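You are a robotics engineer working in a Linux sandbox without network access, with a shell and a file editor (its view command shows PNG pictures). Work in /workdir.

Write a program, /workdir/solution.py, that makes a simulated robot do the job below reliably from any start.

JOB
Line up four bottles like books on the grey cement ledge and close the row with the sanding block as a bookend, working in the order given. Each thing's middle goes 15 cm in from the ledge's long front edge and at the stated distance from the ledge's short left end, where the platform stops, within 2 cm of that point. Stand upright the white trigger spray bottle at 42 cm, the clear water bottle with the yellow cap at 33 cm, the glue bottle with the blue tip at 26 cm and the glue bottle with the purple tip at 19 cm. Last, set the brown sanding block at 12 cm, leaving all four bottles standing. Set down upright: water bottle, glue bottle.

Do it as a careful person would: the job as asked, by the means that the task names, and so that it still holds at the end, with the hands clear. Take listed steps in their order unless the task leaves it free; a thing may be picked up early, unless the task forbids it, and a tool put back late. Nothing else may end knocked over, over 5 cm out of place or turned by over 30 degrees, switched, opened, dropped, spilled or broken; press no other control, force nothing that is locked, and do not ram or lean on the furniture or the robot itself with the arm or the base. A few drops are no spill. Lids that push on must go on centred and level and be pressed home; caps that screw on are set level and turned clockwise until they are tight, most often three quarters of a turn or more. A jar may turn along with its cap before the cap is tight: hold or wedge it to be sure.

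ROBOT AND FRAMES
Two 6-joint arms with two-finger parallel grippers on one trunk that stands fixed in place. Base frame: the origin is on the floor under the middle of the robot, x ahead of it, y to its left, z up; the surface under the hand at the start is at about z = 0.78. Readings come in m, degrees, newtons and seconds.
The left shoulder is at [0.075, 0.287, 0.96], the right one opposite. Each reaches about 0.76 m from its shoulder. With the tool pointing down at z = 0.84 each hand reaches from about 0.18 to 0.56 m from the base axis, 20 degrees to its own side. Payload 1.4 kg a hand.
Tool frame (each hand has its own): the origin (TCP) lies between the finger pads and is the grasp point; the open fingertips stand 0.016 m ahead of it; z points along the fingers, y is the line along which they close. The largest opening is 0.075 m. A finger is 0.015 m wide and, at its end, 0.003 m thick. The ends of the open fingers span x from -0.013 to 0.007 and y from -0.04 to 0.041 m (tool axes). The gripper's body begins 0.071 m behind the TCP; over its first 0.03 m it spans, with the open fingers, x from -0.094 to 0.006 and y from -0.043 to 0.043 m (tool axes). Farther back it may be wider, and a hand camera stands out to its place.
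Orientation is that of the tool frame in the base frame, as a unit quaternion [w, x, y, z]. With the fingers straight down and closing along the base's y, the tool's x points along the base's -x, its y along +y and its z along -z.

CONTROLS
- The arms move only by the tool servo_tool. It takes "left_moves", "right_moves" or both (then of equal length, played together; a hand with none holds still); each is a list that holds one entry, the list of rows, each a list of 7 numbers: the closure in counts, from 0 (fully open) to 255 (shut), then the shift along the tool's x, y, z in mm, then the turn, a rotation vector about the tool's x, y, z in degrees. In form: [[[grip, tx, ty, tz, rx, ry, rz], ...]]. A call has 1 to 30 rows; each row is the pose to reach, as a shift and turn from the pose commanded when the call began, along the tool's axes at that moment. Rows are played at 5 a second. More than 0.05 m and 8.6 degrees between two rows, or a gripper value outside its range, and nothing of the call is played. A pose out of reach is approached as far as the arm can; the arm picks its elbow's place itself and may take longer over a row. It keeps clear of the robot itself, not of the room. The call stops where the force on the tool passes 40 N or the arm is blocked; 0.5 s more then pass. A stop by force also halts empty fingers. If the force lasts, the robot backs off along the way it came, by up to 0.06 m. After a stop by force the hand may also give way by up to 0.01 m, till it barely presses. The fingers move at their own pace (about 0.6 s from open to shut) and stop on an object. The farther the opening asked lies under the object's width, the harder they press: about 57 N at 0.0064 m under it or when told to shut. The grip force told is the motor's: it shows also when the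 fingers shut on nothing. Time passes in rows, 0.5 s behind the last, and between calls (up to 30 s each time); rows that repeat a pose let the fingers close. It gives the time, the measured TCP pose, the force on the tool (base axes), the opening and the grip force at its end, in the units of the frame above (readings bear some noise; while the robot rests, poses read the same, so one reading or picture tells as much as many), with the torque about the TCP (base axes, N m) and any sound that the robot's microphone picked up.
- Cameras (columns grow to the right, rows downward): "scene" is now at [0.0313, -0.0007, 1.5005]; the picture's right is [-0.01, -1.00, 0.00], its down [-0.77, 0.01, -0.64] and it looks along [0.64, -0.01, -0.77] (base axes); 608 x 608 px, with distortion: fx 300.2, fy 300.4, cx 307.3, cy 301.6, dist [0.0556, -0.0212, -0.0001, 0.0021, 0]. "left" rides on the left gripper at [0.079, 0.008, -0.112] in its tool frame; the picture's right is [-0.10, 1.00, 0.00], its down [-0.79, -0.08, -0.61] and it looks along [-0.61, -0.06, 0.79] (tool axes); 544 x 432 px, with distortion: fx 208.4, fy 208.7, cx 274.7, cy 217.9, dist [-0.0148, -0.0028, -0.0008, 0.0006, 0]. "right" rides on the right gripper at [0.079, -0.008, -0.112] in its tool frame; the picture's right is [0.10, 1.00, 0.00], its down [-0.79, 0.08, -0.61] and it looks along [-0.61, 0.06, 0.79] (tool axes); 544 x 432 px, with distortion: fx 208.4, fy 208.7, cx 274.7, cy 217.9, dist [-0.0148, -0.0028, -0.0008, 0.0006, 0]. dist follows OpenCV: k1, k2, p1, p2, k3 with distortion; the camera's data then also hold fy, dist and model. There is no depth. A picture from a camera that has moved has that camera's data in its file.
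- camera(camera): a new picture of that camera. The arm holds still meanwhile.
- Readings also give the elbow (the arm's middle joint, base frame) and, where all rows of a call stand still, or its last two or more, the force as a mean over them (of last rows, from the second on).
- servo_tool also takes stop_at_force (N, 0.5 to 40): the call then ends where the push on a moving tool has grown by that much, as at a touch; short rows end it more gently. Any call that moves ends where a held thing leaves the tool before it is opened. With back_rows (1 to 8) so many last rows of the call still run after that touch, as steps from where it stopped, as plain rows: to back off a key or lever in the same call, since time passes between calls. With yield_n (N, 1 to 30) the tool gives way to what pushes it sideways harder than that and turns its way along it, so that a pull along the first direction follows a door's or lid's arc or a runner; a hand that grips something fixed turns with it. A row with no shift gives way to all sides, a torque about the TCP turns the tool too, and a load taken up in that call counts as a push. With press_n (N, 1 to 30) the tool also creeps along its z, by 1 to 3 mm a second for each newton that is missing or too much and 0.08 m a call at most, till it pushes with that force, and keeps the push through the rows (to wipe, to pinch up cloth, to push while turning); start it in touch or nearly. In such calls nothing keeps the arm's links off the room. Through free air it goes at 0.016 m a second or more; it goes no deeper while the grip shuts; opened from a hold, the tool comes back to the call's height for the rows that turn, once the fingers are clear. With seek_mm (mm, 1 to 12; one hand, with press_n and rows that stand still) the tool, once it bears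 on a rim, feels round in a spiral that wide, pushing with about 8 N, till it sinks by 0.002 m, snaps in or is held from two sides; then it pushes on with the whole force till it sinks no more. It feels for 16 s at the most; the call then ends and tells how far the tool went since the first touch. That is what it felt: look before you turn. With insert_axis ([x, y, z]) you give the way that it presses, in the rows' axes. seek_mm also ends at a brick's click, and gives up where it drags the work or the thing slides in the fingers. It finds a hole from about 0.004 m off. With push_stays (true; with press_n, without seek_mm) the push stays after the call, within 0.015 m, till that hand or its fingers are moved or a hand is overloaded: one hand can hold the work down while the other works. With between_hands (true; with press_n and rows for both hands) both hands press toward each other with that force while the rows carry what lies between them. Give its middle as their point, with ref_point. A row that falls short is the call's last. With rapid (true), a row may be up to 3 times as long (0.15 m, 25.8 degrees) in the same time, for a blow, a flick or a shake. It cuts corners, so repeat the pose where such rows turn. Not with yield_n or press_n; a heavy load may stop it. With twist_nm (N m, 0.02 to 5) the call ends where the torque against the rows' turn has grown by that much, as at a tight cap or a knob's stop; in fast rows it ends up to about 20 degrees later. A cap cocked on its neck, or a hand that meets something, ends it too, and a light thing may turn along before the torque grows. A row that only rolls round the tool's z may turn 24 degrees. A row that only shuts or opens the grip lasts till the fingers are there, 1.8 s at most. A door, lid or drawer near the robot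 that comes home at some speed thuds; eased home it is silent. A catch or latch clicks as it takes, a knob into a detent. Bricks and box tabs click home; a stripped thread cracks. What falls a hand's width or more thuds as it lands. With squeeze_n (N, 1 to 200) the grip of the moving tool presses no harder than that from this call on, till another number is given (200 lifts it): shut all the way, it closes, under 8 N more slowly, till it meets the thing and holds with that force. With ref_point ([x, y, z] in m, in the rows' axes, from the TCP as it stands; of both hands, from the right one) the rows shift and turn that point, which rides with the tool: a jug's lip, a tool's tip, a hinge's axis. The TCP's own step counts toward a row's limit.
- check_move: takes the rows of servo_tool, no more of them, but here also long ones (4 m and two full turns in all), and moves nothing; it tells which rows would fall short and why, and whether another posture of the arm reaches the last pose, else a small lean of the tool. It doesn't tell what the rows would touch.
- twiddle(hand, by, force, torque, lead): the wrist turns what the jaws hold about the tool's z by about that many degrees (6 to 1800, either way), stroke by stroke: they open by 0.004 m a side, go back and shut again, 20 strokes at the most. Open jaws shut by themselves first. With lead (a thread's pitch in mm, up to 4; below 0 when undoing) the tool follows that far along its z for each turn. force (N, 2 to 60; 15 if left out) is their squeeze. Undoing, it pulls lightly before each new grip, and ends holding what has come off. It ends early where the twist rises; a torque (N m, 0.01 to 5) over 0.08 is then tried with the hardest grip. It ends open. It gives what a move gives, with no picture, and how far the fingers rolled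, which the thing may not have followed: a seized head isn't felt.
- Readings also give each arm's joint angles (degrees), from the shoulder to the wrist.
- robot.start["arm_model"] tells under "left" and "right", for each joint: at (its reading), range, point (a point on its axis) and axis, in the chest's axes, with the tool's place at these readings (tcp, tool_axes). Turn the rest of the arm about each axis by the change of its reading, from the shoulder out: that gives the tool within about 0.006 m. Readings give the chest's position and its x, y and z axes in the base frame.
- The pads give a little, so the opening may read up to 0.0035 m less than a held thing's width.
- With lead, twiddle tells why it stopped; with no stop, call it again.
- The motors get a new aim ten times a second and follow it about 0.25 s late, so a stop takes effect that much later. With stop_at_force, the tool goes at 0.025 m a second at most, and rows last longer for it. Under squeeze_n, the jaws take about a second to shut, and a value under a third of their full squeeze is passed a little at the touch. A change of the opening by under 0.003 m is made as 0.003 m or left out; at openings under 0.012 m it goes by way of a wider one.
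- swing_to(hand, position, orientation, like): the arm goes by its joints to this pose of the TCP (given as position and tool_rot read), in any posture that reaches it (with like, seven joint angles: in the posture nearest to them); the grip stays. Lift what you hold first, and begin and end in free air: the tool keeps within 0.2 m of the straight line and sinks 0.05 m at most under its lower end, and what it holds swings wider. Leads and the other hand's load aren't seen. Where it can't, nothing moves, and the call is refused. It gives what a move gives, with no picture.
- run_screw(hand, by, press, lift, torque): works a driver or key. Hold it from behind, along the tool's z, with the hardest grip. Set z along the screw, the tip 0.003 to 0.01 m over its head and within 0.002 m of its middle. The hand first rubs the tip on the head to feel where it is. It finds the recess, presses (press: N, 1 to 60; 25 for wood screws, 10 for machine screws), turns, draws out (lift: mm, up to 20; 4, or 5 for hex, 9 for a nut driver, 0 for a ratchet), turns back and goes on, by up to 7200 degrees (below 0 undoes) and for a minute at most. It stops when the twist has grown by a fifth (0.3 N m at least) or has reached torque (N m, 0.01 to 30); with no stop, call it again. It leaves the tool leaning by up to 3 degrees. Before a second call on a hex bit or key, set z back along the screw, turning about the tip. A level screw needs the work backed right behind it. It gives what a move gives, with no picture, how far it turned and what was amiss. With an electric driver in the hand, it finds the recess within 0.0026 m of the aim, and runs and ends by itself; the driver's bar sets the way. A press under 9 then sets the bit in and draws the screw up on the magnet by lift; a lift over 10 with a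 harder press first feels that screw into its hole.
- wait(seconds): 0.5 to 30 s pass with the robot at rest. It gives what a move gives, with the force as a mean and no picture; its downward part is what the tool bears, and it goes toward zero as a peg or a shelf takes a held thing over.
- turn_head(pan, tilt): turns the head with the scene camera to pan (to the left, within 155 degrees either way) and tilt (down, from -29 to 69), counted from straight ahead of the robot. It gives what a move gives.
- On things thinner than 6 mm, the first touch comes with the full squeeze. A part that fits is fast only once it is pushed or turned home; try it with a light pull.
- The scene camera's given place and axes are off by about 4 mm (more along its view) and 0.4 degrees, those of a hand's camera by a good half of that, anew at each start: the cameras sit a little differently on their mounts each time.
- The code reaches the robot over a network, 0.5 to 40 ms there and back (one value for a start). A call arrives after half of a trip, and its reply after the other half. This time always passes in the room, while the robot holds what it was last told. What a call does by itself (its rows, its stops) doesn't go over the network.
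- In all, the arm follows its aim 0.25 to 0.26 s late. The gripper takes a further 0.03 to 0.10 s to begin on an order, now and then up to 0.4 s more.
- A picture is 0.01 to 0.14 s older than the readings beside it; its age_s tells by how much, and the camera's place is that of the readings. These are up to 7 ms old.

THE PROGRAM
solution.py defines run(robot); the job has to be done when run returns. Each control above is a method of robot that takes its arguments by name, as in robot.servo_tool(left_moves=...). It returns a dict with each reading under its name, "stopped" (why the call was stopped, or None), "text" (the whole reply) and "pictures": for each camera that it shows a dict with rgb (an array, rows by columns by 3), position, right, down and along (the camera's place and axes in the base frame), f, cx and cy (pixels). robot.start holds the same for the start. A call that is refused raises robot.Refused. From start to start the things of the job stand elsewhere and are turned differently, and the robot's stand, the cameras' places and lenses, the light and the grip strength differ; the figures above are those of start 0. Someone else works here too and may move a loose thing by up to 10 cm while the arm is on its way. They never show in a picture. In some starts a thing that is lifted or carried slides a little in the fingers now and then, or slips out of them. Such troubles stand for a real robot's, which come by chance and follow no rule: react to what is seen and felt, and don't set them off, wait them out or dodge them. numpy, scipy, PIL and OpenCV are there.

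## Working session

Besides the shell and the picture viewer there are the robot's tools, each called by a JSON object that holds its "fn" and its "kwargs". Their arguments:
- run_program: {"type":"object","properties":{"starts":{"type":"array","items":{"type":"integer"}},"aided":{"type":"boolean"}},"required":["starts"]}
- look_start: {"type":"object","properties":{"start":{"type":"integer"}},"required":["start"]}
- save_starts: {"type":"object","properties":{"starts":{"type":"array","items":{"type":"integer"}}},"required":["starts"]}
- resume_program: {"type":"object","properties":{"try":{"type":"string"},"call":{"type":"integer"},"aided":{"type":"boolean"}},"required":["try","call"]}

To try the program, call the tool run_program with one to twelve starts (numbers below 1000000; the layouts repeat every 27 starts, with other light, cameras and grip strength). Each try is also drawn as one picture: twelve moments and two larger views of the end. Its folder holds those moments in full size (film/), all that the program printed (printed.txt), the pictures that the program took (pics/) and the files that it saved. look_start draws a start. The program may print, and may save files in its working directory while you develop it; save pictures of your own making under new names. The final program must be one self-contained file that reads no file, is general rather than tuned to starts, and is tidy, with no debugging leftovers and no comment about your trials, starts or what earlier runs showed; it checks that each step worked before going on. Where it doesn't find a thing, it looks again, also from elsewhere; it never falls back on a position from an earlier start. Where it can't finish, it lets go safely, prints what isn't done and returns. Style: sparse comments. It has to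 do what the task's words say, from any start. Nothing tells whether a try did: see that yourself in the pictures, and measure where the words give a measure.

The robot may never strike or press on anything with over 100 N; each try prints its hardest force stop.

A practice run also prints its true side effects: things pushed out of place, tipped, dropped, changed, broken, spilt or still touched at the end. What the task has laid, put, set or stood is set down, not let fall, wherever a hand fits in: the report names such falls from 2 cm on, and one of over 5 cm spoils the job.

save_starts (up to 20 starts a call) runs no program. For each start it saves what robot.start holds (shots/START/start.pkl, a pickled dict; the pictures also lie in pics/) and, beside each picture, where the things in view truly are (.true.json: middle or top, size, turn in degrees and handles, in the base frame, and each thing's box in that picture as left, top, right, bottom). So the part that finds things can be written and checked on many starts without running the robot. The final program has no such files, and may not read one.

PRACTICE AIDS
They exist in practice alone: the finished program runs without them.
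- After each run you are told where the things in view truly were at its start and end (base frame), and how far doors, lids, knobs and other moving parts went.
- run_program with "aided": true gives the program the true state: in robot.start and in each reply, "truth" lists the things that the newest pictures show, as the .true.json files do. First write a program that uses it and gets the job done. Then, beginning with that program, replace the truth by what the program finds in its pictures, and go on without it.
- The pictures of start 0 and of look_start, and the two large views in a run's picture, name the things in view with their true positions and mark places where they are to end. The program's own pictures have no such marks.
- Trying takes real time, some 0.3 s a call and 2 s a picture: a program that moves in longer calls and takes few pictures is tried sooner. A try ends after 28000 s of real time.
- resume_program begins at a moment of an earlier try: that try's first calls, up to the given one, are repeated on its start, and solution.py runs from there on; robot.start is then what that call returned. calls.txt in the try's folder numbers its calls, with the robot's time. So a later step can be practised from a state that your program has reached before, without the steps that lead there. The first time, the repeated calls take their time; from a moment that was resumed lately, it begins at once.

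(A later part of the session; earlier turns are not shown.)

```bash
cd /workdir && ls && cat build.sh && wc -l src/*.py && cat src/a_head.py src/b_shapes.py
```

```text
D.pkl
L1.pkl
L2.pkl
L3.pkl
build.sh
dev.py
ed.py
exp1.py
exp2.py
final.py
hooks.py
lst.py
mont.py
o1
o2
parts
pics
rep.py
runs
shots
slide.py
solution.py
spy.py
spy2.py
src
start0
t1.py
t10.py
t11.py
t12.py
t13.py
t14.py
t15.py
t16.py
t17.py
t18.py
t19.py
t2.py
t20.py
t21.py
t22.py
t23.py
t24.py
t3.py
t4.py
t5.py
t6.py
t7.py
t8.py
t9.py
v
vis.py
#!/bin/bash
cd /workdir
cat src/a_head.py src/b_shapes.py src/c_plan.py src/d_view.py src/e_arm.py src/f_job.py > final.py
if [ "$1" = final ]; then cp final.py solution.py; else
python - <<'P'
s=open('final.py').read()+open('spy2.py').read().replace('exec(HOOKS)',open('hooks.py').read())
open('solution.py','w').write(s)
P
fi
python -c "import ast;ast.parse(open('solution.py').read())"
   32 src/a_head.py
  108 src/b_shapes.py
  327 src/c_plan.py
  216 src/d_view.py
  213 src/e_arm.py
  242 src/f_job.py
 1138 total
"""Lines up four bottles and a sanding block on the ledge. Metres, degrees, base frame."""
from collections import namedtuple

import cv2
import numpy as np
from scipy import ndimage, optimize, sparse
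from scipy.interpolate import BSpline
from scipy.sparse.csgraph import dijkstra
from scipy.spatial.transform import Rotation

TOP = 0.78
ROW_DEPTH = 0.15
ROW = {'spray': 0.42, 'water': 0.33, 'blue': 0.26, 'purple': 0.19, 'block': 0.12}
TITLE = {'spray': 'spray bottle', 'water': 'water bottle', 'blue': 'blue-tipped glue bottle',
         'purple': 'purple-tipped glue bottle', 'block': 'sanding block'}
LIFT = 0.017
RANDOM = np.random.default_rng(0)


class Trouble(Exception):
    pass


def wrap(angle, period=360):
    return (angle + period / 2) % period - period / 2


def about_z(angle):
    c, s = np.cos(np.radians(angle)), np.sin(np.radians(angle))
    return np.stack([c, -s, 0 * c, s, c, 0 * c, 0 * c, 0 * c, 0 * c + 1], -1).reshape(np.shape(angle) + (3, 3))


# ---------------------------------------------------------------- the things

# A way to hold a thing: TCP height, its shift toward the wrist, the tool's pitch from straight down,
# its headings counted from the thing's long axis, the width gripped, the opening and length of the way in.
Hold = namedtuple('Hold', 'z back pitch headings width opening way')


def placed(points, pose):
    return points[:, :3] @ about_z(-pose[2]) + [*pose[:2], TOP]


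class Solid:
    """A thing's shape in cm: pieces of (squareness, shift, rings), a ring being (height, half length, half width)."""
    CELL = 0.004
    LOW = np.array([-0.16, 0.0, -0.02])

    def __init__(self, pieces, paints, reach, balls, period, weight, holds):
        self.pieces, self.reach, self.balls = pieces, reach / 100, np.array(balls) / 100
        self.period, self.weight, self.holds = period, weight, holds
        x, y, z = (np.mgrid[:81, :41, :101] * self.CELL + self.LOW[:, None, None, None]) * 100
        inside, bands = np.zeros(x.shape, bool), []
        for power, shift, rings in pieces:
            zs, a, b = np.transpose(rings)
            a, b = np.interp(z, zs, a) + 0.15, np.interp(z, zs, b) + 0.15
            inside |= (z >= zs[0] - 0.2) & (z <= zs[-1] + 0.2) & (np.abs((x - shift) / a) ** power + (y / b) ** power <= 1)
            rings = [(zs[0], 0.01, 0.01), *rings, (zs[-1], 0.01, 0.01)]
            bands += [self.band(power, shift, low, high) for low, high in zip(rings, rings[1:])]
        edt = ndimage.distance_transform_edt
        self.field = ((edt(~inside) - edt(inside)) * self.CELL).astype(np.float32)
        self.skin, self.patches = RANDOM.permutation(np.vstack(bands)), {}
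        for paint, where in paints.items():
            patch = self.skin[where(*self.skin[:, :3].T * 100)]
            self.patches[paint] = patch[:3000] * np.repeat([1, max(1, len(patch) / 3000)], 3)
        self.tint, self.round = next(iter(paints)), reach < 2

    @staticmethod
    def band(power, shift, low, high):
        """Evenly spread surface points between two rings, each with its normal scaled by its area."""
        outline = about_z(np.linspace(0, 360, 241))[:, :2, 0]
        outline /= (np.abs(outline) ** power).sum(1, keepdims=True) ** (1 / power)
        arc = np.r_[0, np.cumsum(np.linalg.norm(np.diff(outline * np.maximum(low, high)[1:], axis=0), axis=1))]
        count = int(arc[-1] * np.linalg.norm(np.subtract(high, low)) * 70) + 12

        def at(s, t):
            z, a, b = (np.array(low) + t[:, None] * np.subtract(high, low)).T
            x, y = (np.interp(s % 1 * arc[-1], arc, v) for v in outline.T)
            return np.stack([shift + a * x, b * y, z], -1) / 100

        s, t = np.arange(count) * 0.618034, (np.arange(count) + 0.5) / count
        normals = np.cross(at(s + 1e-3, t) - at(s - 1e-3, t), at(s, t + 1e-3) - at(s, t - 1e-3)) / 4e-6 / count
        return np.c_[at(s, t), normals]

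    def in_sight(self, pose, eye):
        """The part of the thing's bright patch that faces the eye."""
        patch = self.patches[self.tint]
        ray = about_z(-pose[2]) @ (eye - [*pose[:2], TOP]) - patch[:, :3]
        ray /= np.linalg.norm(ray, axis=1, keepdims=True)
        facing = (patch[:, 3:] * ray).sum(1) / np.linalg.norm(patch[:, 3:], axis=1)
        way = patch[:, :3] + [0, 0, TOP] + np.arange(0.012, 0.1, 0.006)[:, None, None] * ray
        return patch[(facing > -0.2) & ((self.distance(way, (0, 0, 0)).min(0) > -0.005) | (len(self.pieces) == 1))]

    def distance(self, points, pose):
        x, y = points[..., 0] - pose[0], points[..., 1] - pose[1]
        near = (x * x + y * y < 0.159 ** 2) & (points[..., 2] < TOP + 0.37)
        x, y, z = x[near], y[near], np.maximum(points[..., 2][near] - TOP, 0)
        c, s = np.cos(np.radians(pose[2])), np.sin(np.radians(pose[2]))
        cell = [((v - low) / self.CELL + 0.5).astype(int) for v, low in zip((c * x + s * y, np.abs(c * y - s * x), z), self.LOW)]
        out = np.full(near.shape, 0.1, np.float32)
        out[near] = self.field[tuple(cell)]
        return out


def glue_bottle(tint):
    return Solid(
        pieces=[(2.3, 0, [(0, 3.2, 2.0), (0.9, 3.3, 2.1), (9.7, 3.3, 2.1), (11.3, 2.4, 1.75), (13.0, 1.2, 1.2),
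                          (13.2, 1.38, 1.38), (14.8, 1.38, 1.38), (14.9, 0.63, 0.63), (17.5, 0.26, 0.26)])],
        paints={tint: lambda x, y, z: z > 13.15,
                'dark': lambda x, y, z: (abs(x) < 2.95) & np.where(y > 0, abs(z - 4.95) < 3.75, abs(z - 7.35) < 0.35)},
        reach=1.5, balls=[(x, 0, z, 2.2) for x in (-1.2, 1.2) for z in (1, 8)], period=180, weight=2.4,
        holds=[Hold(0.142 + 0.005 * np.cos(np.radians(p)), 0, p, range(0, 180, 15), 0.028, 0.054, 0.07) for p in (35, 50, 65, 78)])


SOLID = {
    'spray': Solid(
        pieces=[(2.4, 0, [(0, 5.1, 2.7), (1, 5.3, 2.9), (10.5, 5.3, 2.9), (14, 4.0, 2.4), (18.5, 1.35, 1.35), (20.8, 1.35, 1.35),
                          (20.9, 1.6, 1.6), (22.7, 1.6, 1.6), (22.8, 1.0, 1.0), (23.8, 1.0, 1.0)]),
                (6, 0.85, [(23.8, 3.55, 1.25), (27, 3.55, 1.25)]), (6, -2.9, [(22.6, 1.0, 1.25), (26, 1.0, 1.25)]),
                (4, 5.1, [(25.3, 0.7, 0.8), (26.9, 0.7, 0.8)]), (3, 3.9, [(20.4, 0.5, 0.6), (23.8, 0.5, 0.6)])],
        paints={'teal': lambda x, y, z: (z > 20.85) & (z < 23.7) & (abs(x) < 1.7) | (z > 20) & (x > np.where(z < 23.7, 3, 4.42))},
        reach=2.1, balls=[(x, 0, z, 3) for x in (-2.5, 0, 2.5) for z in (1, 9)] + [(x, 0, 24, 1.8) for x in (-2.5, 1, 4.3)],
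        period=360, weight=7,
        holds=[Hold(0.253, 0, p, (0, 180), 0.025, 0.06, 0.09) for p in (35, 50, 62)] +
              [Hold(0.253, 0, 78, (0,), 0.025, 0.06, 0.09)] + [Hold(0.192, 0.008, p, (-90, 90), 0.029, 0.046, 0.05) for p in (89, 82)]),
    'water': Solid(
        pieces=[(2, 0, [(0, 3.0, 3.0), (0.8, 3.2, 3.2), (12.5, 3.2, 3.2), (19.3, 1.25, 1.25), (19.6, 1.52, 1.52), (21.6, 1.52, 1.52)])],
        paints={'yellow': lambda x, y, z: z > 19.55},
        reach=1.5, balls=[(0, 0, z, 3.2) for z in (1, 7, 12.5)], period=15, weight=3.8,
        holds=[Hold(0.205 + 0.004 * np.cos(np.radians(p)), 0, p, (0,), 0.031, 0.058, 0.07) for p in (35, 50, 65, 78)]),
    'blue': glue_bottle('blue'),
    'purple': glue_bottle('purple'),
    'block': Solid(
        pieces=[(14, 0, [(0, 5.5, 3.1), (3, 5.5, 3.1)])],
        paints={'cork': lambda x, y, z: z > 0.01},
        reach=4, balls=[(x, y, 1.5, 1.5) for x in (-4.1, 0, 4.1) for y in (-1.7, 1.7)], period=180, weight=0.5,
        holds=[Hold(0.022, back, p, (0,), 0.062, 0.075, 0.06) for p in (15, 28, 40) for back in (0.012, 0.027)]),
}
```

```bash
cd /workdir && cat src/c_plan.py
```

```text
# ---------------------------------------------------------------- the arms' geometry
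# A hand's pose is (x, y, z, heading, pitch); a thing's pose is (x, y, yaw).

BASE = {'left': np.array([0.06, 0.3, 0.96]), 'right': np.array([0.06, -0.3, 0.96])}
PARK = {'left': np.array([0.25, 0.45, 1.12, 30, 45]), 'right': np.array([0.25, -0.48, 1.12, -30, 45])}
SHOULDER, UPPER_ARM, FOREARM, FOREARM_BEND, LINK = 0.02, 0.264, 0.2523, 0.24, 0.074
WRIST = np.array([-0.0442, 0.0, -0.1665])
JOINT_LOW, JOINT_HIGH = np.array([-110, -70, 20, -88, -82, -118]), np.array([110, 118, 175, 88, 82, 118])
FINGER_BALLS = np.array([(-0.2, 0, 1.1, 0.7), (-0.3, 0.1, -0.6, 0.9), (-2, 0.3, -0.5, 0.9), (-0.8, 0.3, -2.4, 1.4), (-3.4, 0.5, -2.3, 1.3),
                         (-5.9, 0.8, -3.9, 1.1), (-0.8, 1.1, -5.2, 1.6), (-3.6, 1.1, -5.2, 1.6), (-6.2, 1.2, -5.8, 1.4),
                         (-8.3, 1.4, -6.2, 1.1)]) / 100
BODY_BALLS = np.array([(x, y, -8.3, 1.7) for x in (-7.9, -4.4, -0.9) for y in (-2.8, 2.8)] +
                      [(-7.9, 0, -8.3, 1.7), (-0.9, 0, -8.3, 1.7), (-4.4, 0, -11, 3.2), (-4.4, 0, -14, 3.2), (-4.4, 0, -17.5, 3.8),
                       (1, 0, -13, 1.6), (4.2, 0, -13, 1.6), (8.3, 0, -12.4, 2.3)]) / 100
ARM_RADII = [0.042] * 3 + [0.04] * 6
BAD = 30


def tool_axes(pose):
    h, p = np.radians(pose[..., 3]), np.radians(pose[..., 4])
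    ch, sh, cp, sp = np.cos(h), np.sin(h), np.cos(p), np.sin(p)
    return np.stack([-cp * ch, -sh, sp * ch, -cp * sh, ch, sp * sh, -sp, 0 * h, -cp], -1).reshape(h.shape + (3, 3))


def posture(hand, p, axes):
    """Joint angles, the stretch of the arm, and points along it."""
    wrist = p + axes @ WRIST
    w = wrist - BASE[hand]
    swing = np.arctan2(w[..., 1], w[..., 0])
    c, s, z = np.cos(swing), np.sin(swing), axes[..., 2]

    def way(angle):
        return np.stack([np.sin(angle) * c, np.sin(angle) * s, np.cos(angle)], -1)

    dip = np.pi / 2 - np.arctan2(z[..., 2], z[..., 0] * c + z[..., 1] * s)
    side = np.arcsin(np.clip(z[..., 1] * c - z[..., 0] * s, -1, 1))
    r, h = np.hypot(w[..., 0], w[..., 1]) - SHOULDER - LINK * np.sin(dip), w[..., 2] - LINK * np.cos(dip)
    stretch = np.hypot(r, h)
    bend = np.arccos(np.clip((stretch ** 2 - UPPER_ARM ** 2 - FOREARM ** 2) / (2 * UPPER_ARM * FOREARM), -1, 1))
    lean = np.arctan2(r, h) - np.arctan2(FOREARM * np.sin(bend), UPPER_ARM + FOREARM * np.cos(bend))
    normal = way(dip + np.pi / 2)
    roll = np.arctan2((normal * axes[..., 1]).sum(-1), (normal * axes[..., 0]).sum(-1))
    joints = np.stack([swing, lean, bend + FOREARM_BEND, dip - lean - bend - FOREARM_BEND, side, roll], -1)
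    elbow = BASE[hand] + SHOULDER * way(0 * c + np.pi / 2) + UPPER_ARM * way(lean)
    knee = wrist - LINK * way(dip)
    points = [wrist - 0.02 * normal, wrist - 0.055 * normal] + [knee + (elbow - knee) * t for t in np.linspace(0, 1, 7)]
    return np.degrees(joints), stretch, np.stack(points, -2)


def arm_balls(p, axes, arm_points, opening):
    finger = FINGER_BALLS + [0, opening / 2, 0, 0]
    balls = np.vstack([finger, finger * [1, -1, 1, 1], BODY_BALLS])
    centres = p[..., None, :] + balls[:, :3] @ np.swapaxes(axes, -1, -2)
    return np.concatenate([centres, arm_points], -2), np.r_[balls[:, 3], ARM_RADII]


def thing_balls(name, poses):
    balls = SOLID[name].balls
    centres = balls[:, :3] @ about_z(-poses[..., 2]) + [0, 0, TOP + LIFT / 2]
    centres[..., :2] += poses[..., None, :2]
    return centres, balls[:, 3]


def squeeze(slack, comfort, least):
    """Cost of too little slack: none above comfort, 6 at the least, and soon BAD below it."""
    x = np.maximum(comfort - slack, 0) / (comfort - least)
    return 6 * x ** 2 + 150 * np.maximum(x - 1, 0)


# ---------------------------------------------------------------- planning

class Room:
    """What is in the way: the ledge, the robot's plate, the things, and a map of low clutter."""

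    def __init__(self, corner, things, clutter=None):
        self.corner, self.things, self.clutter = corner, dict(things), clutter

    def without(self, *names):
        return Room(self.corner, {k: v for k, v in self.things.items() if k not in names}, self.clutter)

    def having(self, things):
        return Room(self.corner, {**self.things, **things}, self.clutter)

    def gap(self, centres, radii):
        gap = np.full(centres.shape[:-1], 0.1, np.float32)
        for name, pose in self.things.items():
            gap = np.minimum(gap, SOLID[name].distance(centres, pose))
        return (gap - radii).min(-1)

    def arm_cost(self, hand, poses, opening):
        axes = tool_axes(poses)
        joints, stretch, arm = posture(hand, poses[..., :3], axes)
        slack = np.minimum(joints - JOINT_LOW, JOINT_HIGH - joints).min(-1)
        cost = np.array(squeeze(slack, 16, 5) + squeeze(-stretch, -0.465, -0.503))
        ok = cost < 5 * BAD
        centres, radii = arm_balls(poses[ok][:, :3], axes[ok], arm[ok], opening)
        x, y, z = np.moveaxis(centres, -1, 0)
        ledge = np.maximum(z - TOP, np.maximum(self.corner[0] - x, y - self.corner[1])) - radii
        ledge[:, :2 * len(FINGER_BALLS)] += 0.02
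        plate = np.maximum(x - 0.16, z - 0.895) - radii
        gap = np.minimum(self.gap(centres, radii), np.minimum(ledge, plate).min(-1))
        cost[ok] += squeeze(gap, 0.035, 0.01)
        return cost

    def thing_cost(self, name, poses):
        centres, radii = thing_balls(name, poses)
        inward = np.minimum(poses[..., 0] - self.corner[0], self.corner[1] - poses[..., 1])
        cost = squeeze(self.gap(centres, radii), 0.03, -0.002 if name == 'block' else 0.006) + squeeze(inward, 0.075, 0.015)
        if self.clutter is not None:
            cost += self.clutter.cost(centres[..., SOLID[name].balls[:, 2] < 0.02, :], radii[0])
        return cost

    def grasp_cost(self, hand, poses, hold):
        way = np.stack([backed_off(poses, d) for d in (0, hold.way / 2, hold.way)])
        return self.arm_cost(hand, way, hold.opening).max(0)


def backed_off(pose, distance):
    out = np.array(pose, float)
    out[..., :3] -= distance * tool_axes(out)[..., 2]
    return out


def grasp_pose(hold, x, y, heading):
    h = np.radians(heading)
    return np.stack(np.broadcast_arrays(x - hold.back * np.cos(h), y - hold.back * np.sin(h), TOP + hold.z, heading, hold.pitch), -1)


def path_length(paths):
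    steps = np.diff(paths, axis=-2)
    return np.sqrt((steps[..., :3] ** 2).sum(-1) + ((steps[..., 3:] * 0.002) ** 2).sum(-1))


def route(cost, knots, spread, tries=60, rounds=10):
    """Bends a spline between the first and last knot into free space; gives it and its cost along the way."""
    n = len(knots)
    basis = BSpline.design_matrix(np.linspace(0, 1, 36), np.r_[0, 0, np.linspace(0, 1, n - 1), 1, 1], 2).toarray()
    for scale in np.geomspace(1, 0.12, rounds):
        noise = ndimage.gaussian_filter1d(RANDOM.normal(size=(tries,) + knots.shape), 0.7, axis=1) * spread * scale
        noise[0] = noise[:, 0] = noise[:, -1] = 0
        paths = basis @ (knots + noise)
        costs = cost(paths)
        total = (path_length(paths) * (2 + costs[:, 1:] + costs[:, :-1])).sum(-1) + 0.1 * costs.max(-1)
        best = total.argmin()
        knots = knots + noise[best]
        if costs[best].max() == 0 and best == 0:
            break
    return paths[best], costs[best]


Move = namedtuple('Move', 'name hand hold turn path cost')


class Carries:
    """All low carries of one thing on a lattice of places and headings, for each hand and hold."""
    STEP = 0.015
    HEADINGS = np.arange(-120, 121, 15)

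    def __init__(self, room, name, anchor):
        self.name, self.solid, self.room = name, SOLID[name], room.without(name)
        front, left = room.corner
        self.x = anchor[0] + self.STEP * np.arange(np.ceil((front + 0.02 - anchor[0]) / self.STEP), (front + 0.49 - anchor[0]) / self.STEP)
        self.y = anchor[1] + self.STEP * np.arange(np.ceil((left - 0.74 - anchor[1]) / self.STEP), (left - 0.03 - anchor[1]) / self.STEP)
        self.yaws = np.arange(0, self.solid.period, 15)
        self.places = np.stack(np.meshgrid(self.x, self.y, self.yaws, indexing='ij'), -1)
        self.standing = self.room.thing_cost(name, self.places)
        self.nodes = np.stack(np.meshgrid(self.x, self.y, self.HEADINGS, indexing='ij'), -1)
        index = np.arange(self.nodes[..., 0].size).reshape(self.nodes.shape[:3])
        pairs = [(index[1:], index[:-1], 1), (index[:, 1:], index[:, :-1], 1), (index[..., 1:], index[..., :-1], 1.5),
                 (index[1:, 1:], index[:-1, :-1], 1.41), (index[1:, :-1], index[:-1, 1:], 1.41)]
        self.edges = [np.concatenate([np.broadcast_to(p[k], p[0].shape).ravel() for p in pairs]) for k in range(3)]
        self.tables = {}

    def yaw_index(self, yaw):
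        return np.round(yaw / 15).astype(int) % len(self.yaws)

    def table(self, hand, hold):
        if (hand, hold) not in self.tables:
            poses = grasp_pose(hold, *np.moveaxis(self.nodes, -1, 0))
            carry = self.room.arm_cost(hand, poses + [0, 0, LIFT, 0, 0], hold.width)
            grasp = np.full(carry.shape, np.inf)
            spots = carry < BAD
            spots[1::2] = spots[:, 1::2] = False
            grasp[spots] = self.room.grasp_cost(hand, poses[spots], hold)
            self.tables[hand, hold] = carry, grasp
        return self.tables[hand, hold]

    def ends(self, hand, hold, turn, pose, period):
        """The headings at which the thing can be held at this pose, and their costs."""
        miss = wrap(pose[2] + turn - self.HEADINGS, period) * (period > 15)
        cost = self.room.grasp_cost(hand, grasp_pose(hold, pose[0], pose[1], self.HEADINGS + miss), hold)
        return self.HEADINGS + miss, np.where((miss >= -7.5) & (miss < 7.5) & (cost < BAD), cost, np.inf)

    def cell(self, pose):
        return np.abs(self.x - pose[0]).argmin(), np.abs(self.y - pose[1]).argmin()

    def spread(self, pose, period, shunned=()):
        """For each way to hold the thing at this pose: the cost of carrying it from there to every node."""
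        shape, size = self.nodes.shape[:3], self.nodes[..., 0].size
        sources = np.ravel_multi_index((*self.cell(pose), np.arange(len(self.HEADINGS))), shape)
        found = []
        for hand in BASE:
            for hold in self.solid.holds:
                for turn in hold.headings:
                    headings, start = self.ends(hand, hold, turn, pose, period)
                    usable = np.isfinite(start)
                    if not usable.any() or (hand, hold, turn) in shunned:
                        continue
                    cost = (self.table(hand, hold)[0] + self.standing[..., self.yaw_index(self.HEADINGS - turn)]).ravel()
                    cost[sources[usable]] = np.minimum(cost[sources[usable]], BAD - 1)
                    a, b, length = self.edges
                    free = (cost[a] < BAD) & (cost[b] < BAD)
                    a, b = a[free], b[free]
                    weights = length[free] * self.STEP * (5 + 5 * (cost[a] + cost[b]))
                    graph = sparse.csr_matrix((np.r_[weights, weights, start[usable] + 1e-6],
                                               (np.r_[a, b, np.full(usable.sum(), size)], np.r_[b, a, sources[usable]])), (size + 1,) * 2)
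                    total, before = dijkstra(graph, indices=size, return_predecessors=True)
                    found.append((hand, hold, turn, headings, total[:-1].reshape(shape), before))
        return found

    def set_down_costs(self, found):
        """The least cost of ending such a carry at each place and yaw."""
        best = np.full(self.standing.shape, np.inf)
        for hand, hold, turn, _, total, _ in found:
            cost = total + self.table(hand, hold)[1]
            for k, yaw in enumerate(self.yaw_index(self.HEADINGS - turn)):
                best[..., yaw] = np.minimum(best[..., yaw], cost[..., k])
        return best + self.standing

    def best_move(self, found, start, goal, period):
        i, j = self.cell(goal)
        options = []
        for hand, hold, turn, headings, total, before in found:
            ends, cost = self.ends(hand, hold, turn, goal, period)
            k = (cost + total[i, j]).argmin()
            options.append((cost[k] + total[i, j, k], len(options), k, ends[k]))
        if not options or np.isinf(min(options)[0]):
            return None
        cost, which, k, heading = min(options)
        hand, hold, turn, headings, total, before = found[which]
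        trail = [np.ravel_multi_index((i, j, k), total.shape)]
        while before[trail[-1]] != total.size:
            trail.append(before[trail[-1]])
        inner = self.nodes.reshape(-1, 3)[trail[-2:0:-1]]
        path = np.vstack([[*start[:2], headings[trail[-1] % len(headings)]], inner, [*goal[:2], heading]])
        return Move(self.name, hand, hold, turn, path, cost)


def swept(moves):
    """Balls that fill the space which these moves need."""
    out = [np.zeros((0, 4))]
    for m in moves:
        path = np.vstack([m.path[::2], m.path[-1]])
        poses = grasp_pose(m.hold, *path.T)
        poses = np.vstack([poses, backed_off(poses[[0, -1]], m.hold.way)])
        axes = tool_axes(poses)
        for centres, radii in (arm_balls(poses[:, :3], axes, posture(m.hand, poses[:, :3], axes)[2], m.hold.opening),
                               thing_balls(m.name, path - [0, 0, m.turn])):
            out.append(np.c_[centres.reshape(-1, 3), np.tile(radii, len(centres))])
    return np.vstack(out)


class Planner:
    """Chooses the next carry: to the row, to a place for a new grip, or out of the way."""
    PER_MOVE, STUCK = 4, 150

    def __init__(self, goals):
        self.goals, self.known, self.shunned = goals, {}, {name: set() for name in goals}

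    def shun(self, move):
        self.shunned[move.name].add((move.hand, move.hold, move.turn))
        self.known.clear()

    def study(self, room, name):
        key = (name, *[(k, *np.round(v / [0.004, 0.004, 4])) for k, v in sorted(room.things.items())])
            if len(self.known) > 24:
                self.known.pop(next(iter(self.known)))
            carries, start, period = Carries(room, name, self.goals[name]), room.things[name], SOLID[name].period
            outward, homeward = carries.spread(start, period, self.shunned[name]), carries.spread(self.goals[name], period)
            self.known[key] = carries, outward, carries.set_down_costs(outward), carries.set_down_costs(homeward), {}

    def deliver(self, room, name):
        """The cost and the one or two moves that bring a thing to its goal."""
        carries, outward, there, back, answer = self.study(room, name)
        if not answer:
            start, goal, period = room.things[name], self.goals[name], SOLID[name].period
            moves = [carries.best_move(outward, start, goal, period)]
            cost = moves[0].cost if moves[0] else np.inf
            if (there + back).min() + self.PER_MOVE < cost:
                spot = carries.places.reshape(-1, 3)[(there + back).argmin()]
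                cost = (there + back).min() + self.PER_MOVE
                moves = [carries.best_move(outward, start, spot, period),
                         carries.best_move(carries.spread(spot, period), spot, goal, period)]
            answer['plan'] = (cost + self.PER_MOVE, moves) if all(moves) and cost < self.STUCK else (self.STUCK, [])
        return answer['plan']

    def ahead(self, room, names):
        return room.having({n: self.goals[n] for n in names})

    def schedule(self, room, names):
        return [self.deliver(self.ahead(room, names[:i]), n) for i, n in enumerate(names)]

    def next_move(self, room, todo):
        plans = self.schedule(room, todo)
        best = sum(cost for cost, _ in plans) - 2, (plans[0][1] or [None])[0]
        for i, name in enumerate(todo):
            later = sum(cost for cost, _ in plans[i + 1:])
            if i == 0 or later + (i + 2) * (self.PER_MOVE + 3) > best[0]:
                continue
            earlier = self.schedule(room.without(name), todo[:i])
            carries, outward, there, _, _ = self.study(room, name)
            cost = (there + self.study(self.ahead(room, todo[:i]), name)[3]).ravel()
            cost += later + sum(c for c, _ in earlier) + 2 * self.PER_MOVE
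            cost[np.linalg.norm(carries.places[..., :2] - self.goals[name][:2], axis=-1).ravel() < 0.035] = np.inf
            balls = swept([m for _, moves in earlier for m in moves])
            for k in np.argsort(cost)[:1500]:
                if cost[k] >= best[0]:
                    break
                spot = carries.places.reshape(-1, 3)[k]
                total = cost[k] + 2 * squeeze((SOLID[name].distance(balls[:, :3], spot) - balls[:, 3]).min(initial=1), 0.04, 0.01)
                if total < best[0]:
                    best = total, carries.best_move(outward, room.things[name], spot, SOLID[name].period)
        return best[1]
```

```bash
cd /workdir && cat src/d_view.py
```

```text
# ---------------------------------------------------------------- seeing

# Each paint as its hue, the leeway, a hue along which it stands out, and how far it does so.
PAINTS = {'blue': (221, 15, 221, 0.36), 'purple': (272, 22, 272, 0.24), 'yellow': (52, 20, 115, 0.12),
          'teal': (180, 20, 180, 0.24), 'cork': (31, 14, 30, 0.28)}


def blur(image, sigma):
    return cv2.GaussianBlur(image.astype(np.float32), (0, 0), sigma)


class View:
    """A picture and its camera."""

    def __init__(self, picture):
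        self.rgb = np.ascontiguousarray(picture['rgb'], np.uint8)
        self.p = np.array(picture['position'], float)
        u, _, vt = np.linalg.svd(np.array([picture['right'], picture['down'], picture['along']], float).T)
        self.axes = u @ vt
        self.f = np.array([picture['f'], picture.get('fy', picture['f'])], float)
        self.c = np.array([picture['cx'], picture['cy']], float)
        self.dist = np.array(picture.get('dist', [0] * 5), float)
        self.hidden = np.zeros(self.rgb.shape[:2], np.uint8)
        self.maps, self.far = {}, self.p[2] > 1.35
        colours = self.rgb[::3, ::3].reshape(-1, 3).astype(float)
        colours, cast = colours[(colours.min(-1) > 40) & (colours.max(-1) < 245)], np.ones(3)
        for _ in range(4):
            plain = colours[np.ptp(colours / cast, axis=-1) < 0.25 * (colours / cast).max(-1)]
            if len(plain) > 50:
                cast = np.median(plain / plain.mean(-1, keepdims=True), axis=0)
        self.image = (self.rgb * [1.03, 1.0, 0.96] / cast).astype(np.float32)

    def project(self, points):
        q = (points - self.p) @ self.axes
        depth = np.maximum(q[..., 2], 1e-3)
        x, y = q[..., 0] / depth, q[..., 1] / depth
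        k1, k2, p1, p2, k3 = self.dist
        r2 = np.minimum(x * x + y * y, 3.5)
        g = 1 + r2 * (k1 + r2 * (k2 + r2 * k3))
        return np.stack([x * g + 2 * p1 * x * y + p2 * (r2 + 2 * x * x), y * g + p1 * (r2 + 2 * y * y) + 2 * p2 * x * y], -1) * self.f + self.c

    def sample(self, image, points):
        uv = self.project(points).astype(np.float32).reshape(-1, points.shape[-2], 2)
        values = [cv2.remap(image, part, None, cv2.INTER_LINEAR) for part in np.array_split(uv, len(uv) // 30000 + 1)]
        return np.concatenate(values).reshape(points.shape[:-1] + image.shape[2:])

    def hide(self, centres, radii):
        for centre, radius in zip(centres, radii):
            ray = centre - self.p
            if ray @ self.axes[:, 2] > 0.8 * radius and np.linalg.norm(ray) > 1.1 * radius:
                a = np.linalg.svd(ray[None])[2][1:] * radius / np.sqrt(1 - radius ** 2 / (ray @ ray))
                rim = centre + about_z(np.arange(0, 360, 30))[:, :2, 0] @ a
                cv2.fillConvexPoly(self.hidden, cv2.convexHull(self.project(rim).clip(-2000, 2000).astype(np.int32)), 1)

    def paint(self, name):
        """From -1 to 1: how much of each pixel has this paint; 0 where the robot may cover it."""
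        if name not in self.maps:
            hue, saturation, value = cv2.split(cv2.cvtColor(blur(self.image, 0.6), cv2.COLOR_RGB2HSV))
            if name == 'dark':
                core = value < np.median(value) * np.where((saturation > 0.25) & (abs(hue - 245) < 45), 1.1, 0.65)
            else:
                centre, leeway, axis, least = PAINTS[name]
                core = (saturation * value * np.cos(np.radians(hue - axis)) > least * (value + 5)) & (abs(wrap(hue - centre)) < leeway)
            core = ndimage.binary_opening(core, np.ones((2, 2)))
            near = ndimage.binary_dilation(core, iterations=2)
            inner, outer = (blur(self.image * m[..., None], 1.3) / (blur(m, 1.3)[..., None] + 1e-9) for m in (core, ~near))
            share = ((self.image - outer) * (inner - outer)).sum(-1) / (((inner - outer) ** 2).sum(-1) + 1)
            share = np.where(ndimage.binary_erosion(core), 1, np.clip(share, 0, 1) * near)
            covered = (self.hidden > 0) & (self.far | (ndimage.minimum_filter(value, 3) < 75))
            self.maps[name] = blur(np.where(covered & (self.far | (share < 0.5)), 0, 2 * share - 1), 0.5)
        return self.maps[name]

    def likeness(self, paint, patch, poses, count=None):
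        """For poses (x, y, yaw, rise) of a patch: the pixels that have its paint less those that don't, and all of them."""
        turn = about_z(-poses[:, 2])
        points = patch[:count, :3] @ turn + np.c_[poses[:, :2], TOP + poses[:, 3]][:, None]
        ray = self.p - points
        area = np.maximum((patch[:count, 3:] @ turn * ray).sum(-1), 0) / np.maximum(-ray @ self.axes[:, 2], 0.05) ** 3
        area *= self.f.prod() * len(patch) / points.shape[1]
        return (area * self.sample(self.paint(paint), points)).sum(-1), np.maximum(area.sum(-1), 20)

    def track(self, name, pose, doubt):
        """The best matching (x, y, yaw, rise) near a pose, from -1 to 1 how well it matches, and its size in pixels."""
        solid, pose = SOLID[name], np.r_[pose[:3], 0]
        doubt = np.array(doubt) * [1, 1, not solid.round, 1]
        patch, free = solid.in_sight(pose, self.p), np.diag(doubt)[doubt > 0]
        tries, best, scale = RANDOM.normal(size=(600, len(free))) * 1.2, np.zeros(len(free)), 0.4
        steps = np.vstack([best, np.indices((3,) * len(free)).reshape(len(free), -1).T - 1])
        for attempt in range(30):
            match, size = self.likeness(solid.tint, patch, pose + tries @ free, 900 if attempt else 80)
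            k = (match - 0.015 * size.mean() * (tries ** 2).sum(-1)).argmax()
            best, scale = tries[k], scale if k else scale / 2
            tries = best + steps * scale
            if scale < 0.04:
                break
        return pose + best @ free, match[k] / size[k], size[k]

    def search(self, name, low, high):
        """The pose within a rectangle of the ledge where the thing stands out best, and how well it does."""
        solid = SOLID[name]
        step, ring = solid.reach / 3, np.hypot(*np.mgrid[-6:7, -6:7]).round() == 6
        grid = np.stack(np.meshgrid(*[np.arange(a - 6 * step, b + 6 * step, step) for a, b in zip(low, high)], indexing='ij'), -1)
        places, options = grid.reshape(-1, 2), []
        for yaw in [0] if solid.round else range(0, solid.period, 15):
            patch = solid.in_sight([*places.mean(0), yaw], self.p)
            match, size = self.likeness(solid.tint, patch, np.c_[places, np.tile([yaw, 0], (len(places), 1))], 60)
            match = (match / size).reshape(grid.shape[:2])
            around = np.maximum(ndimage.maximum_filter(match, footprint=ring), 0)
            i, j = np.add(np.unravel_index((match - around)[6:-6, 6:-6].argmax(), np.subtract(match.shape, 12)), 6)
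            options.append((match[i, j] - around[i, j], around[i, j], [*grid[i, j], yaw]))
        found = []
        for _, around, pose in sorted(options)[-8:]:
            pose, match, size = self.track(name, pose, [0.008, 0.008, 10, 0])
            found.append(((match - around) * size, list(pose[:3]), match - around))
        _, pose, quality = max(found)
        if 'dark' in solid.patches:
            pose[2] = self.label_turn(solid, pose)
        return np.array(pose), quality

    def label_turn(self, solid, pose):
        yaws = np.arange(0, 360, 5)
        poses = np.array([(pose[0] + dx, pose[1], yaw, 0) for yaw in yaws for dx in (-0.002, 0, 0.002)])
        match = self.likeness('dark', solid.patches['dark'], poses, 1500)[0].reshape(-1, 3).max(1)
        return yaws[ndimage.gaussian_filter1d(match, 1.5, mode='wrap').argmax()]

    def shows(self, room, name):
        """Whether neither the robot nor another thing hides the thing's bright patch."""
        points = placed(SOLID[name].in_sight(room.things[name], self.p)[:80], room.things[name])
        rays = points + np.linspace(0.02, 0.4 if self.far else 0.9, 40)[:, None, None] * (self.p - points)
        free = room.without(name).gap(np.swapaxes(rays, 0, 1), 0) > 0
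        clear = cv2.erode(1 - self.hidden, np.ones((13, 13)), borderValue=0)
        ahead = (points - self.p) @ self.axes[:, 2] > 0.05
        return free.mean() > 0.7 and (ahead & (self.sample(clear, points) > 0)).mean() > 0.9

    def bearing(self, name, pose):
        """The ray, in the camera's axes, to the thing's bright patch, and where that should be; None if it isn't near."""
        found, quality, size = self.track(name, pose, [0.012, 0.012, 3, 0.008])
        middle = SOLID[name].in_sight(pose, self.p).mean(0, keepdims=True)
        ray, point = placed(middle, found)[0] + [0, 0, found[3]] - self.p, placed(middle, pose)[0]
        if quality < 0.2 or size < 30 or np.linalg.norm(self.p + ray - point) > 0.035:
            return None
        return ray @ self.axes / np.linalg.norm(ray), point

    def corner(self):
        """Where the ledge's front edge meets its left end; the slab's front is darker than all around it."""
        def rise(points, marks):
            seen = np.where(self.sample(self.hidden, points) > 0, np.nan, self.sample(self.image, points).mean(-1))
            slope = ndimage.gaussian_filter1d(seen, 2, axis=0, order=1) / (ndimage.gaussian_filter1d(seen, 5, axis=0) + 10)
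            slope = np.median(np.nan_to_num(slope), axis=1)
            return marks[slope.argmax()], slope.max()

        x, y = np.arange(0.21, 0.6, 0.001), np.arange(0.1, 0.65, 0.001)
        front, sure = rise(np.stack(np.broadcast_arrays(x[:, None], np.arange(-0.3, 0.25, 0.005), TOP), -1), x)
        left, surer = rise(np.stack(np.broadcast_arrays(front, y[:, None], TOP - np.arange(0.01, 0.028, 0.002)), -1), y)
        return np.array([front, left]) if min(sure, surer) > 0.05 else None

    def edges(self):
        """Each straight edge as the normal of its plane through the camera, and its length in pixels."""
        lens = np.array([[self.f[0], 0, self.c[0]], [0, self.f[1], self.c[1]], [0, 0, 1]])
        grey = blur(np.sqrt(self.rgb.mean(-1) * 255), 0.7)
        grey = np.clip((cv2.undistort(grey, lens, self.dist) - 40) * 1.25, 0, 255).astype(np.uint8)
        usable = cv2.erode(cv2.undistort(1 - self.hidden, lens, self.dist), np.ones((9, 9)), borderValue=0)
        found = cv2.createLineSegmentDetector(cv2.LSD_REFINE_STD, 0.7, 0.6, 0.8).detect(grey)[0]
        ends = np.zeros((0, 2, 2)) if found is None else found.reshape(-1, 2, 2).astype(float)
        length, middle = np.linalg.norm(ends[:, 0] - ends[:, 1], axis=1), ends.mean(1).astype(int)
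        keep = (length > 14) & (usable[middle[:, 1].clip(0, len(grey) - 1), middle[:, 0].clip(0, grey.shape[1] - 1)] > 0)
        rays = np.concatenate([(ends[keep] - self.c) / self.f, np.ones((keep.sum(), 2, 1))], -1) @ self.axes.T
        normals = np.cross(rays[:, 0], rays[:, 1])
        return normals / np.linalg.norm(normals, axis=1, keepdims=True), length[keep]

    def misalignment(self, doubt):
        """The small turn that lines the picture's edges up with the room's axes, and its covariance."""
        normals, length = self.edges()
        noise, doubt = np.radians(0.25) + 0.25 / length, np.radians(doubt)
        steps = np.linspace(-2.2, 2.2, 17) * doubt
        turns = np.stack(np.meshgrid(steps, steps, steps), -1).reshape(-1, 3)
        miss = np.abs(Rotation.from_rotvec(turns).as_matrix() @ normals.T).min(1) / noise
        turn = turns[((np.sqrt(length) / (1 + (miss / 1.5) ** 2)).sum(-1) - 2 * (turns ** 2).sum(-1) / doubt ** 2).argmax()]
        for _ in range(12):
            turned = Rotation.from_rotvec(turn).apply(normals)
            axis = np.abs(turned).argmin(1)
            miss, slope = turned[np.arange(len(axis)), axis], np.cross(turned, np.eye(3)[axis])
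            weight = 1 / noise ** 2 / (1 + (miss / noise / 1.5) ** 2) ** 2
            covariance = np.linalg.inv(slope.T @ (slope * weight[:, None]) + np.eye(3) / doubt ** 2)
            turn = turn - covariance @ (slope.T @ (weight * miss) + turn / doubt ** 2)
        return turn, covariance


class Clutter:
    """Whatever else lies on the ledge: it stands out from the stripes that run along the ledge."""
    CELL, SHAPE = 0.004, (130, 225)

    def __init__(self, corner):
        self.origin = corner - [0, 0.03 + self.CELL * self.SHAPE[1]]
        self.taken = np.zeros(self.SHAPE, bool)

    def cells(self, places):
        return tuple(np.moveaxis(((places - self.origin) / self.CELL).round().astype(int).clip(0, np.subtract(self.SHAPE, 1)), -1, 0))

    def update(self, view, things):
        points = np.dstack([*(np.indices(self.SHAPE) * self.CELL + self.origin[:, None, None]), np.full(self.SHAPE, TOP)])
        covered = view.sample(view.hidden, points) > 0
        for name, pose in things.items():
            rays = placed(SOLID[name].skin[:4000], pose) - view.p
            covered[self.cells(view.p[:2] + rays[:, :2] * (TOP - view.p[2]) / rays[:, 2:])] = True
        covered = ndimage.binary_dilation(covered, iterations=6)
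        seen = np.ma.array(np.log(view.sample(view.image, points) + 8), mask=np.dstack([covered] * 3))
        change = (seen - np.ma.median(seen, axis=1, keepdims=True)).filled(0)
        odd = (change.mean(-1) > 0.33) | (change.mean(-1) < -0.55) | (change.std(-1) > 0.11)
        self.taken = np.where(covered, self.taken, ndimage.binary_opening(odd, np.ones((3, 3))))
        self.room_left = ndimage.distance_transform_edt(np.pad(~self.taken, ((0, 1), (0, 0)))) * self.CELL

    def cost(self, centres, radius):
        return np.minimum(squeeze(self.room_left[self.cells(centres[..., :2])].min(-1) - radius, 0.025, 0.006), 0.7 * BAD)
```

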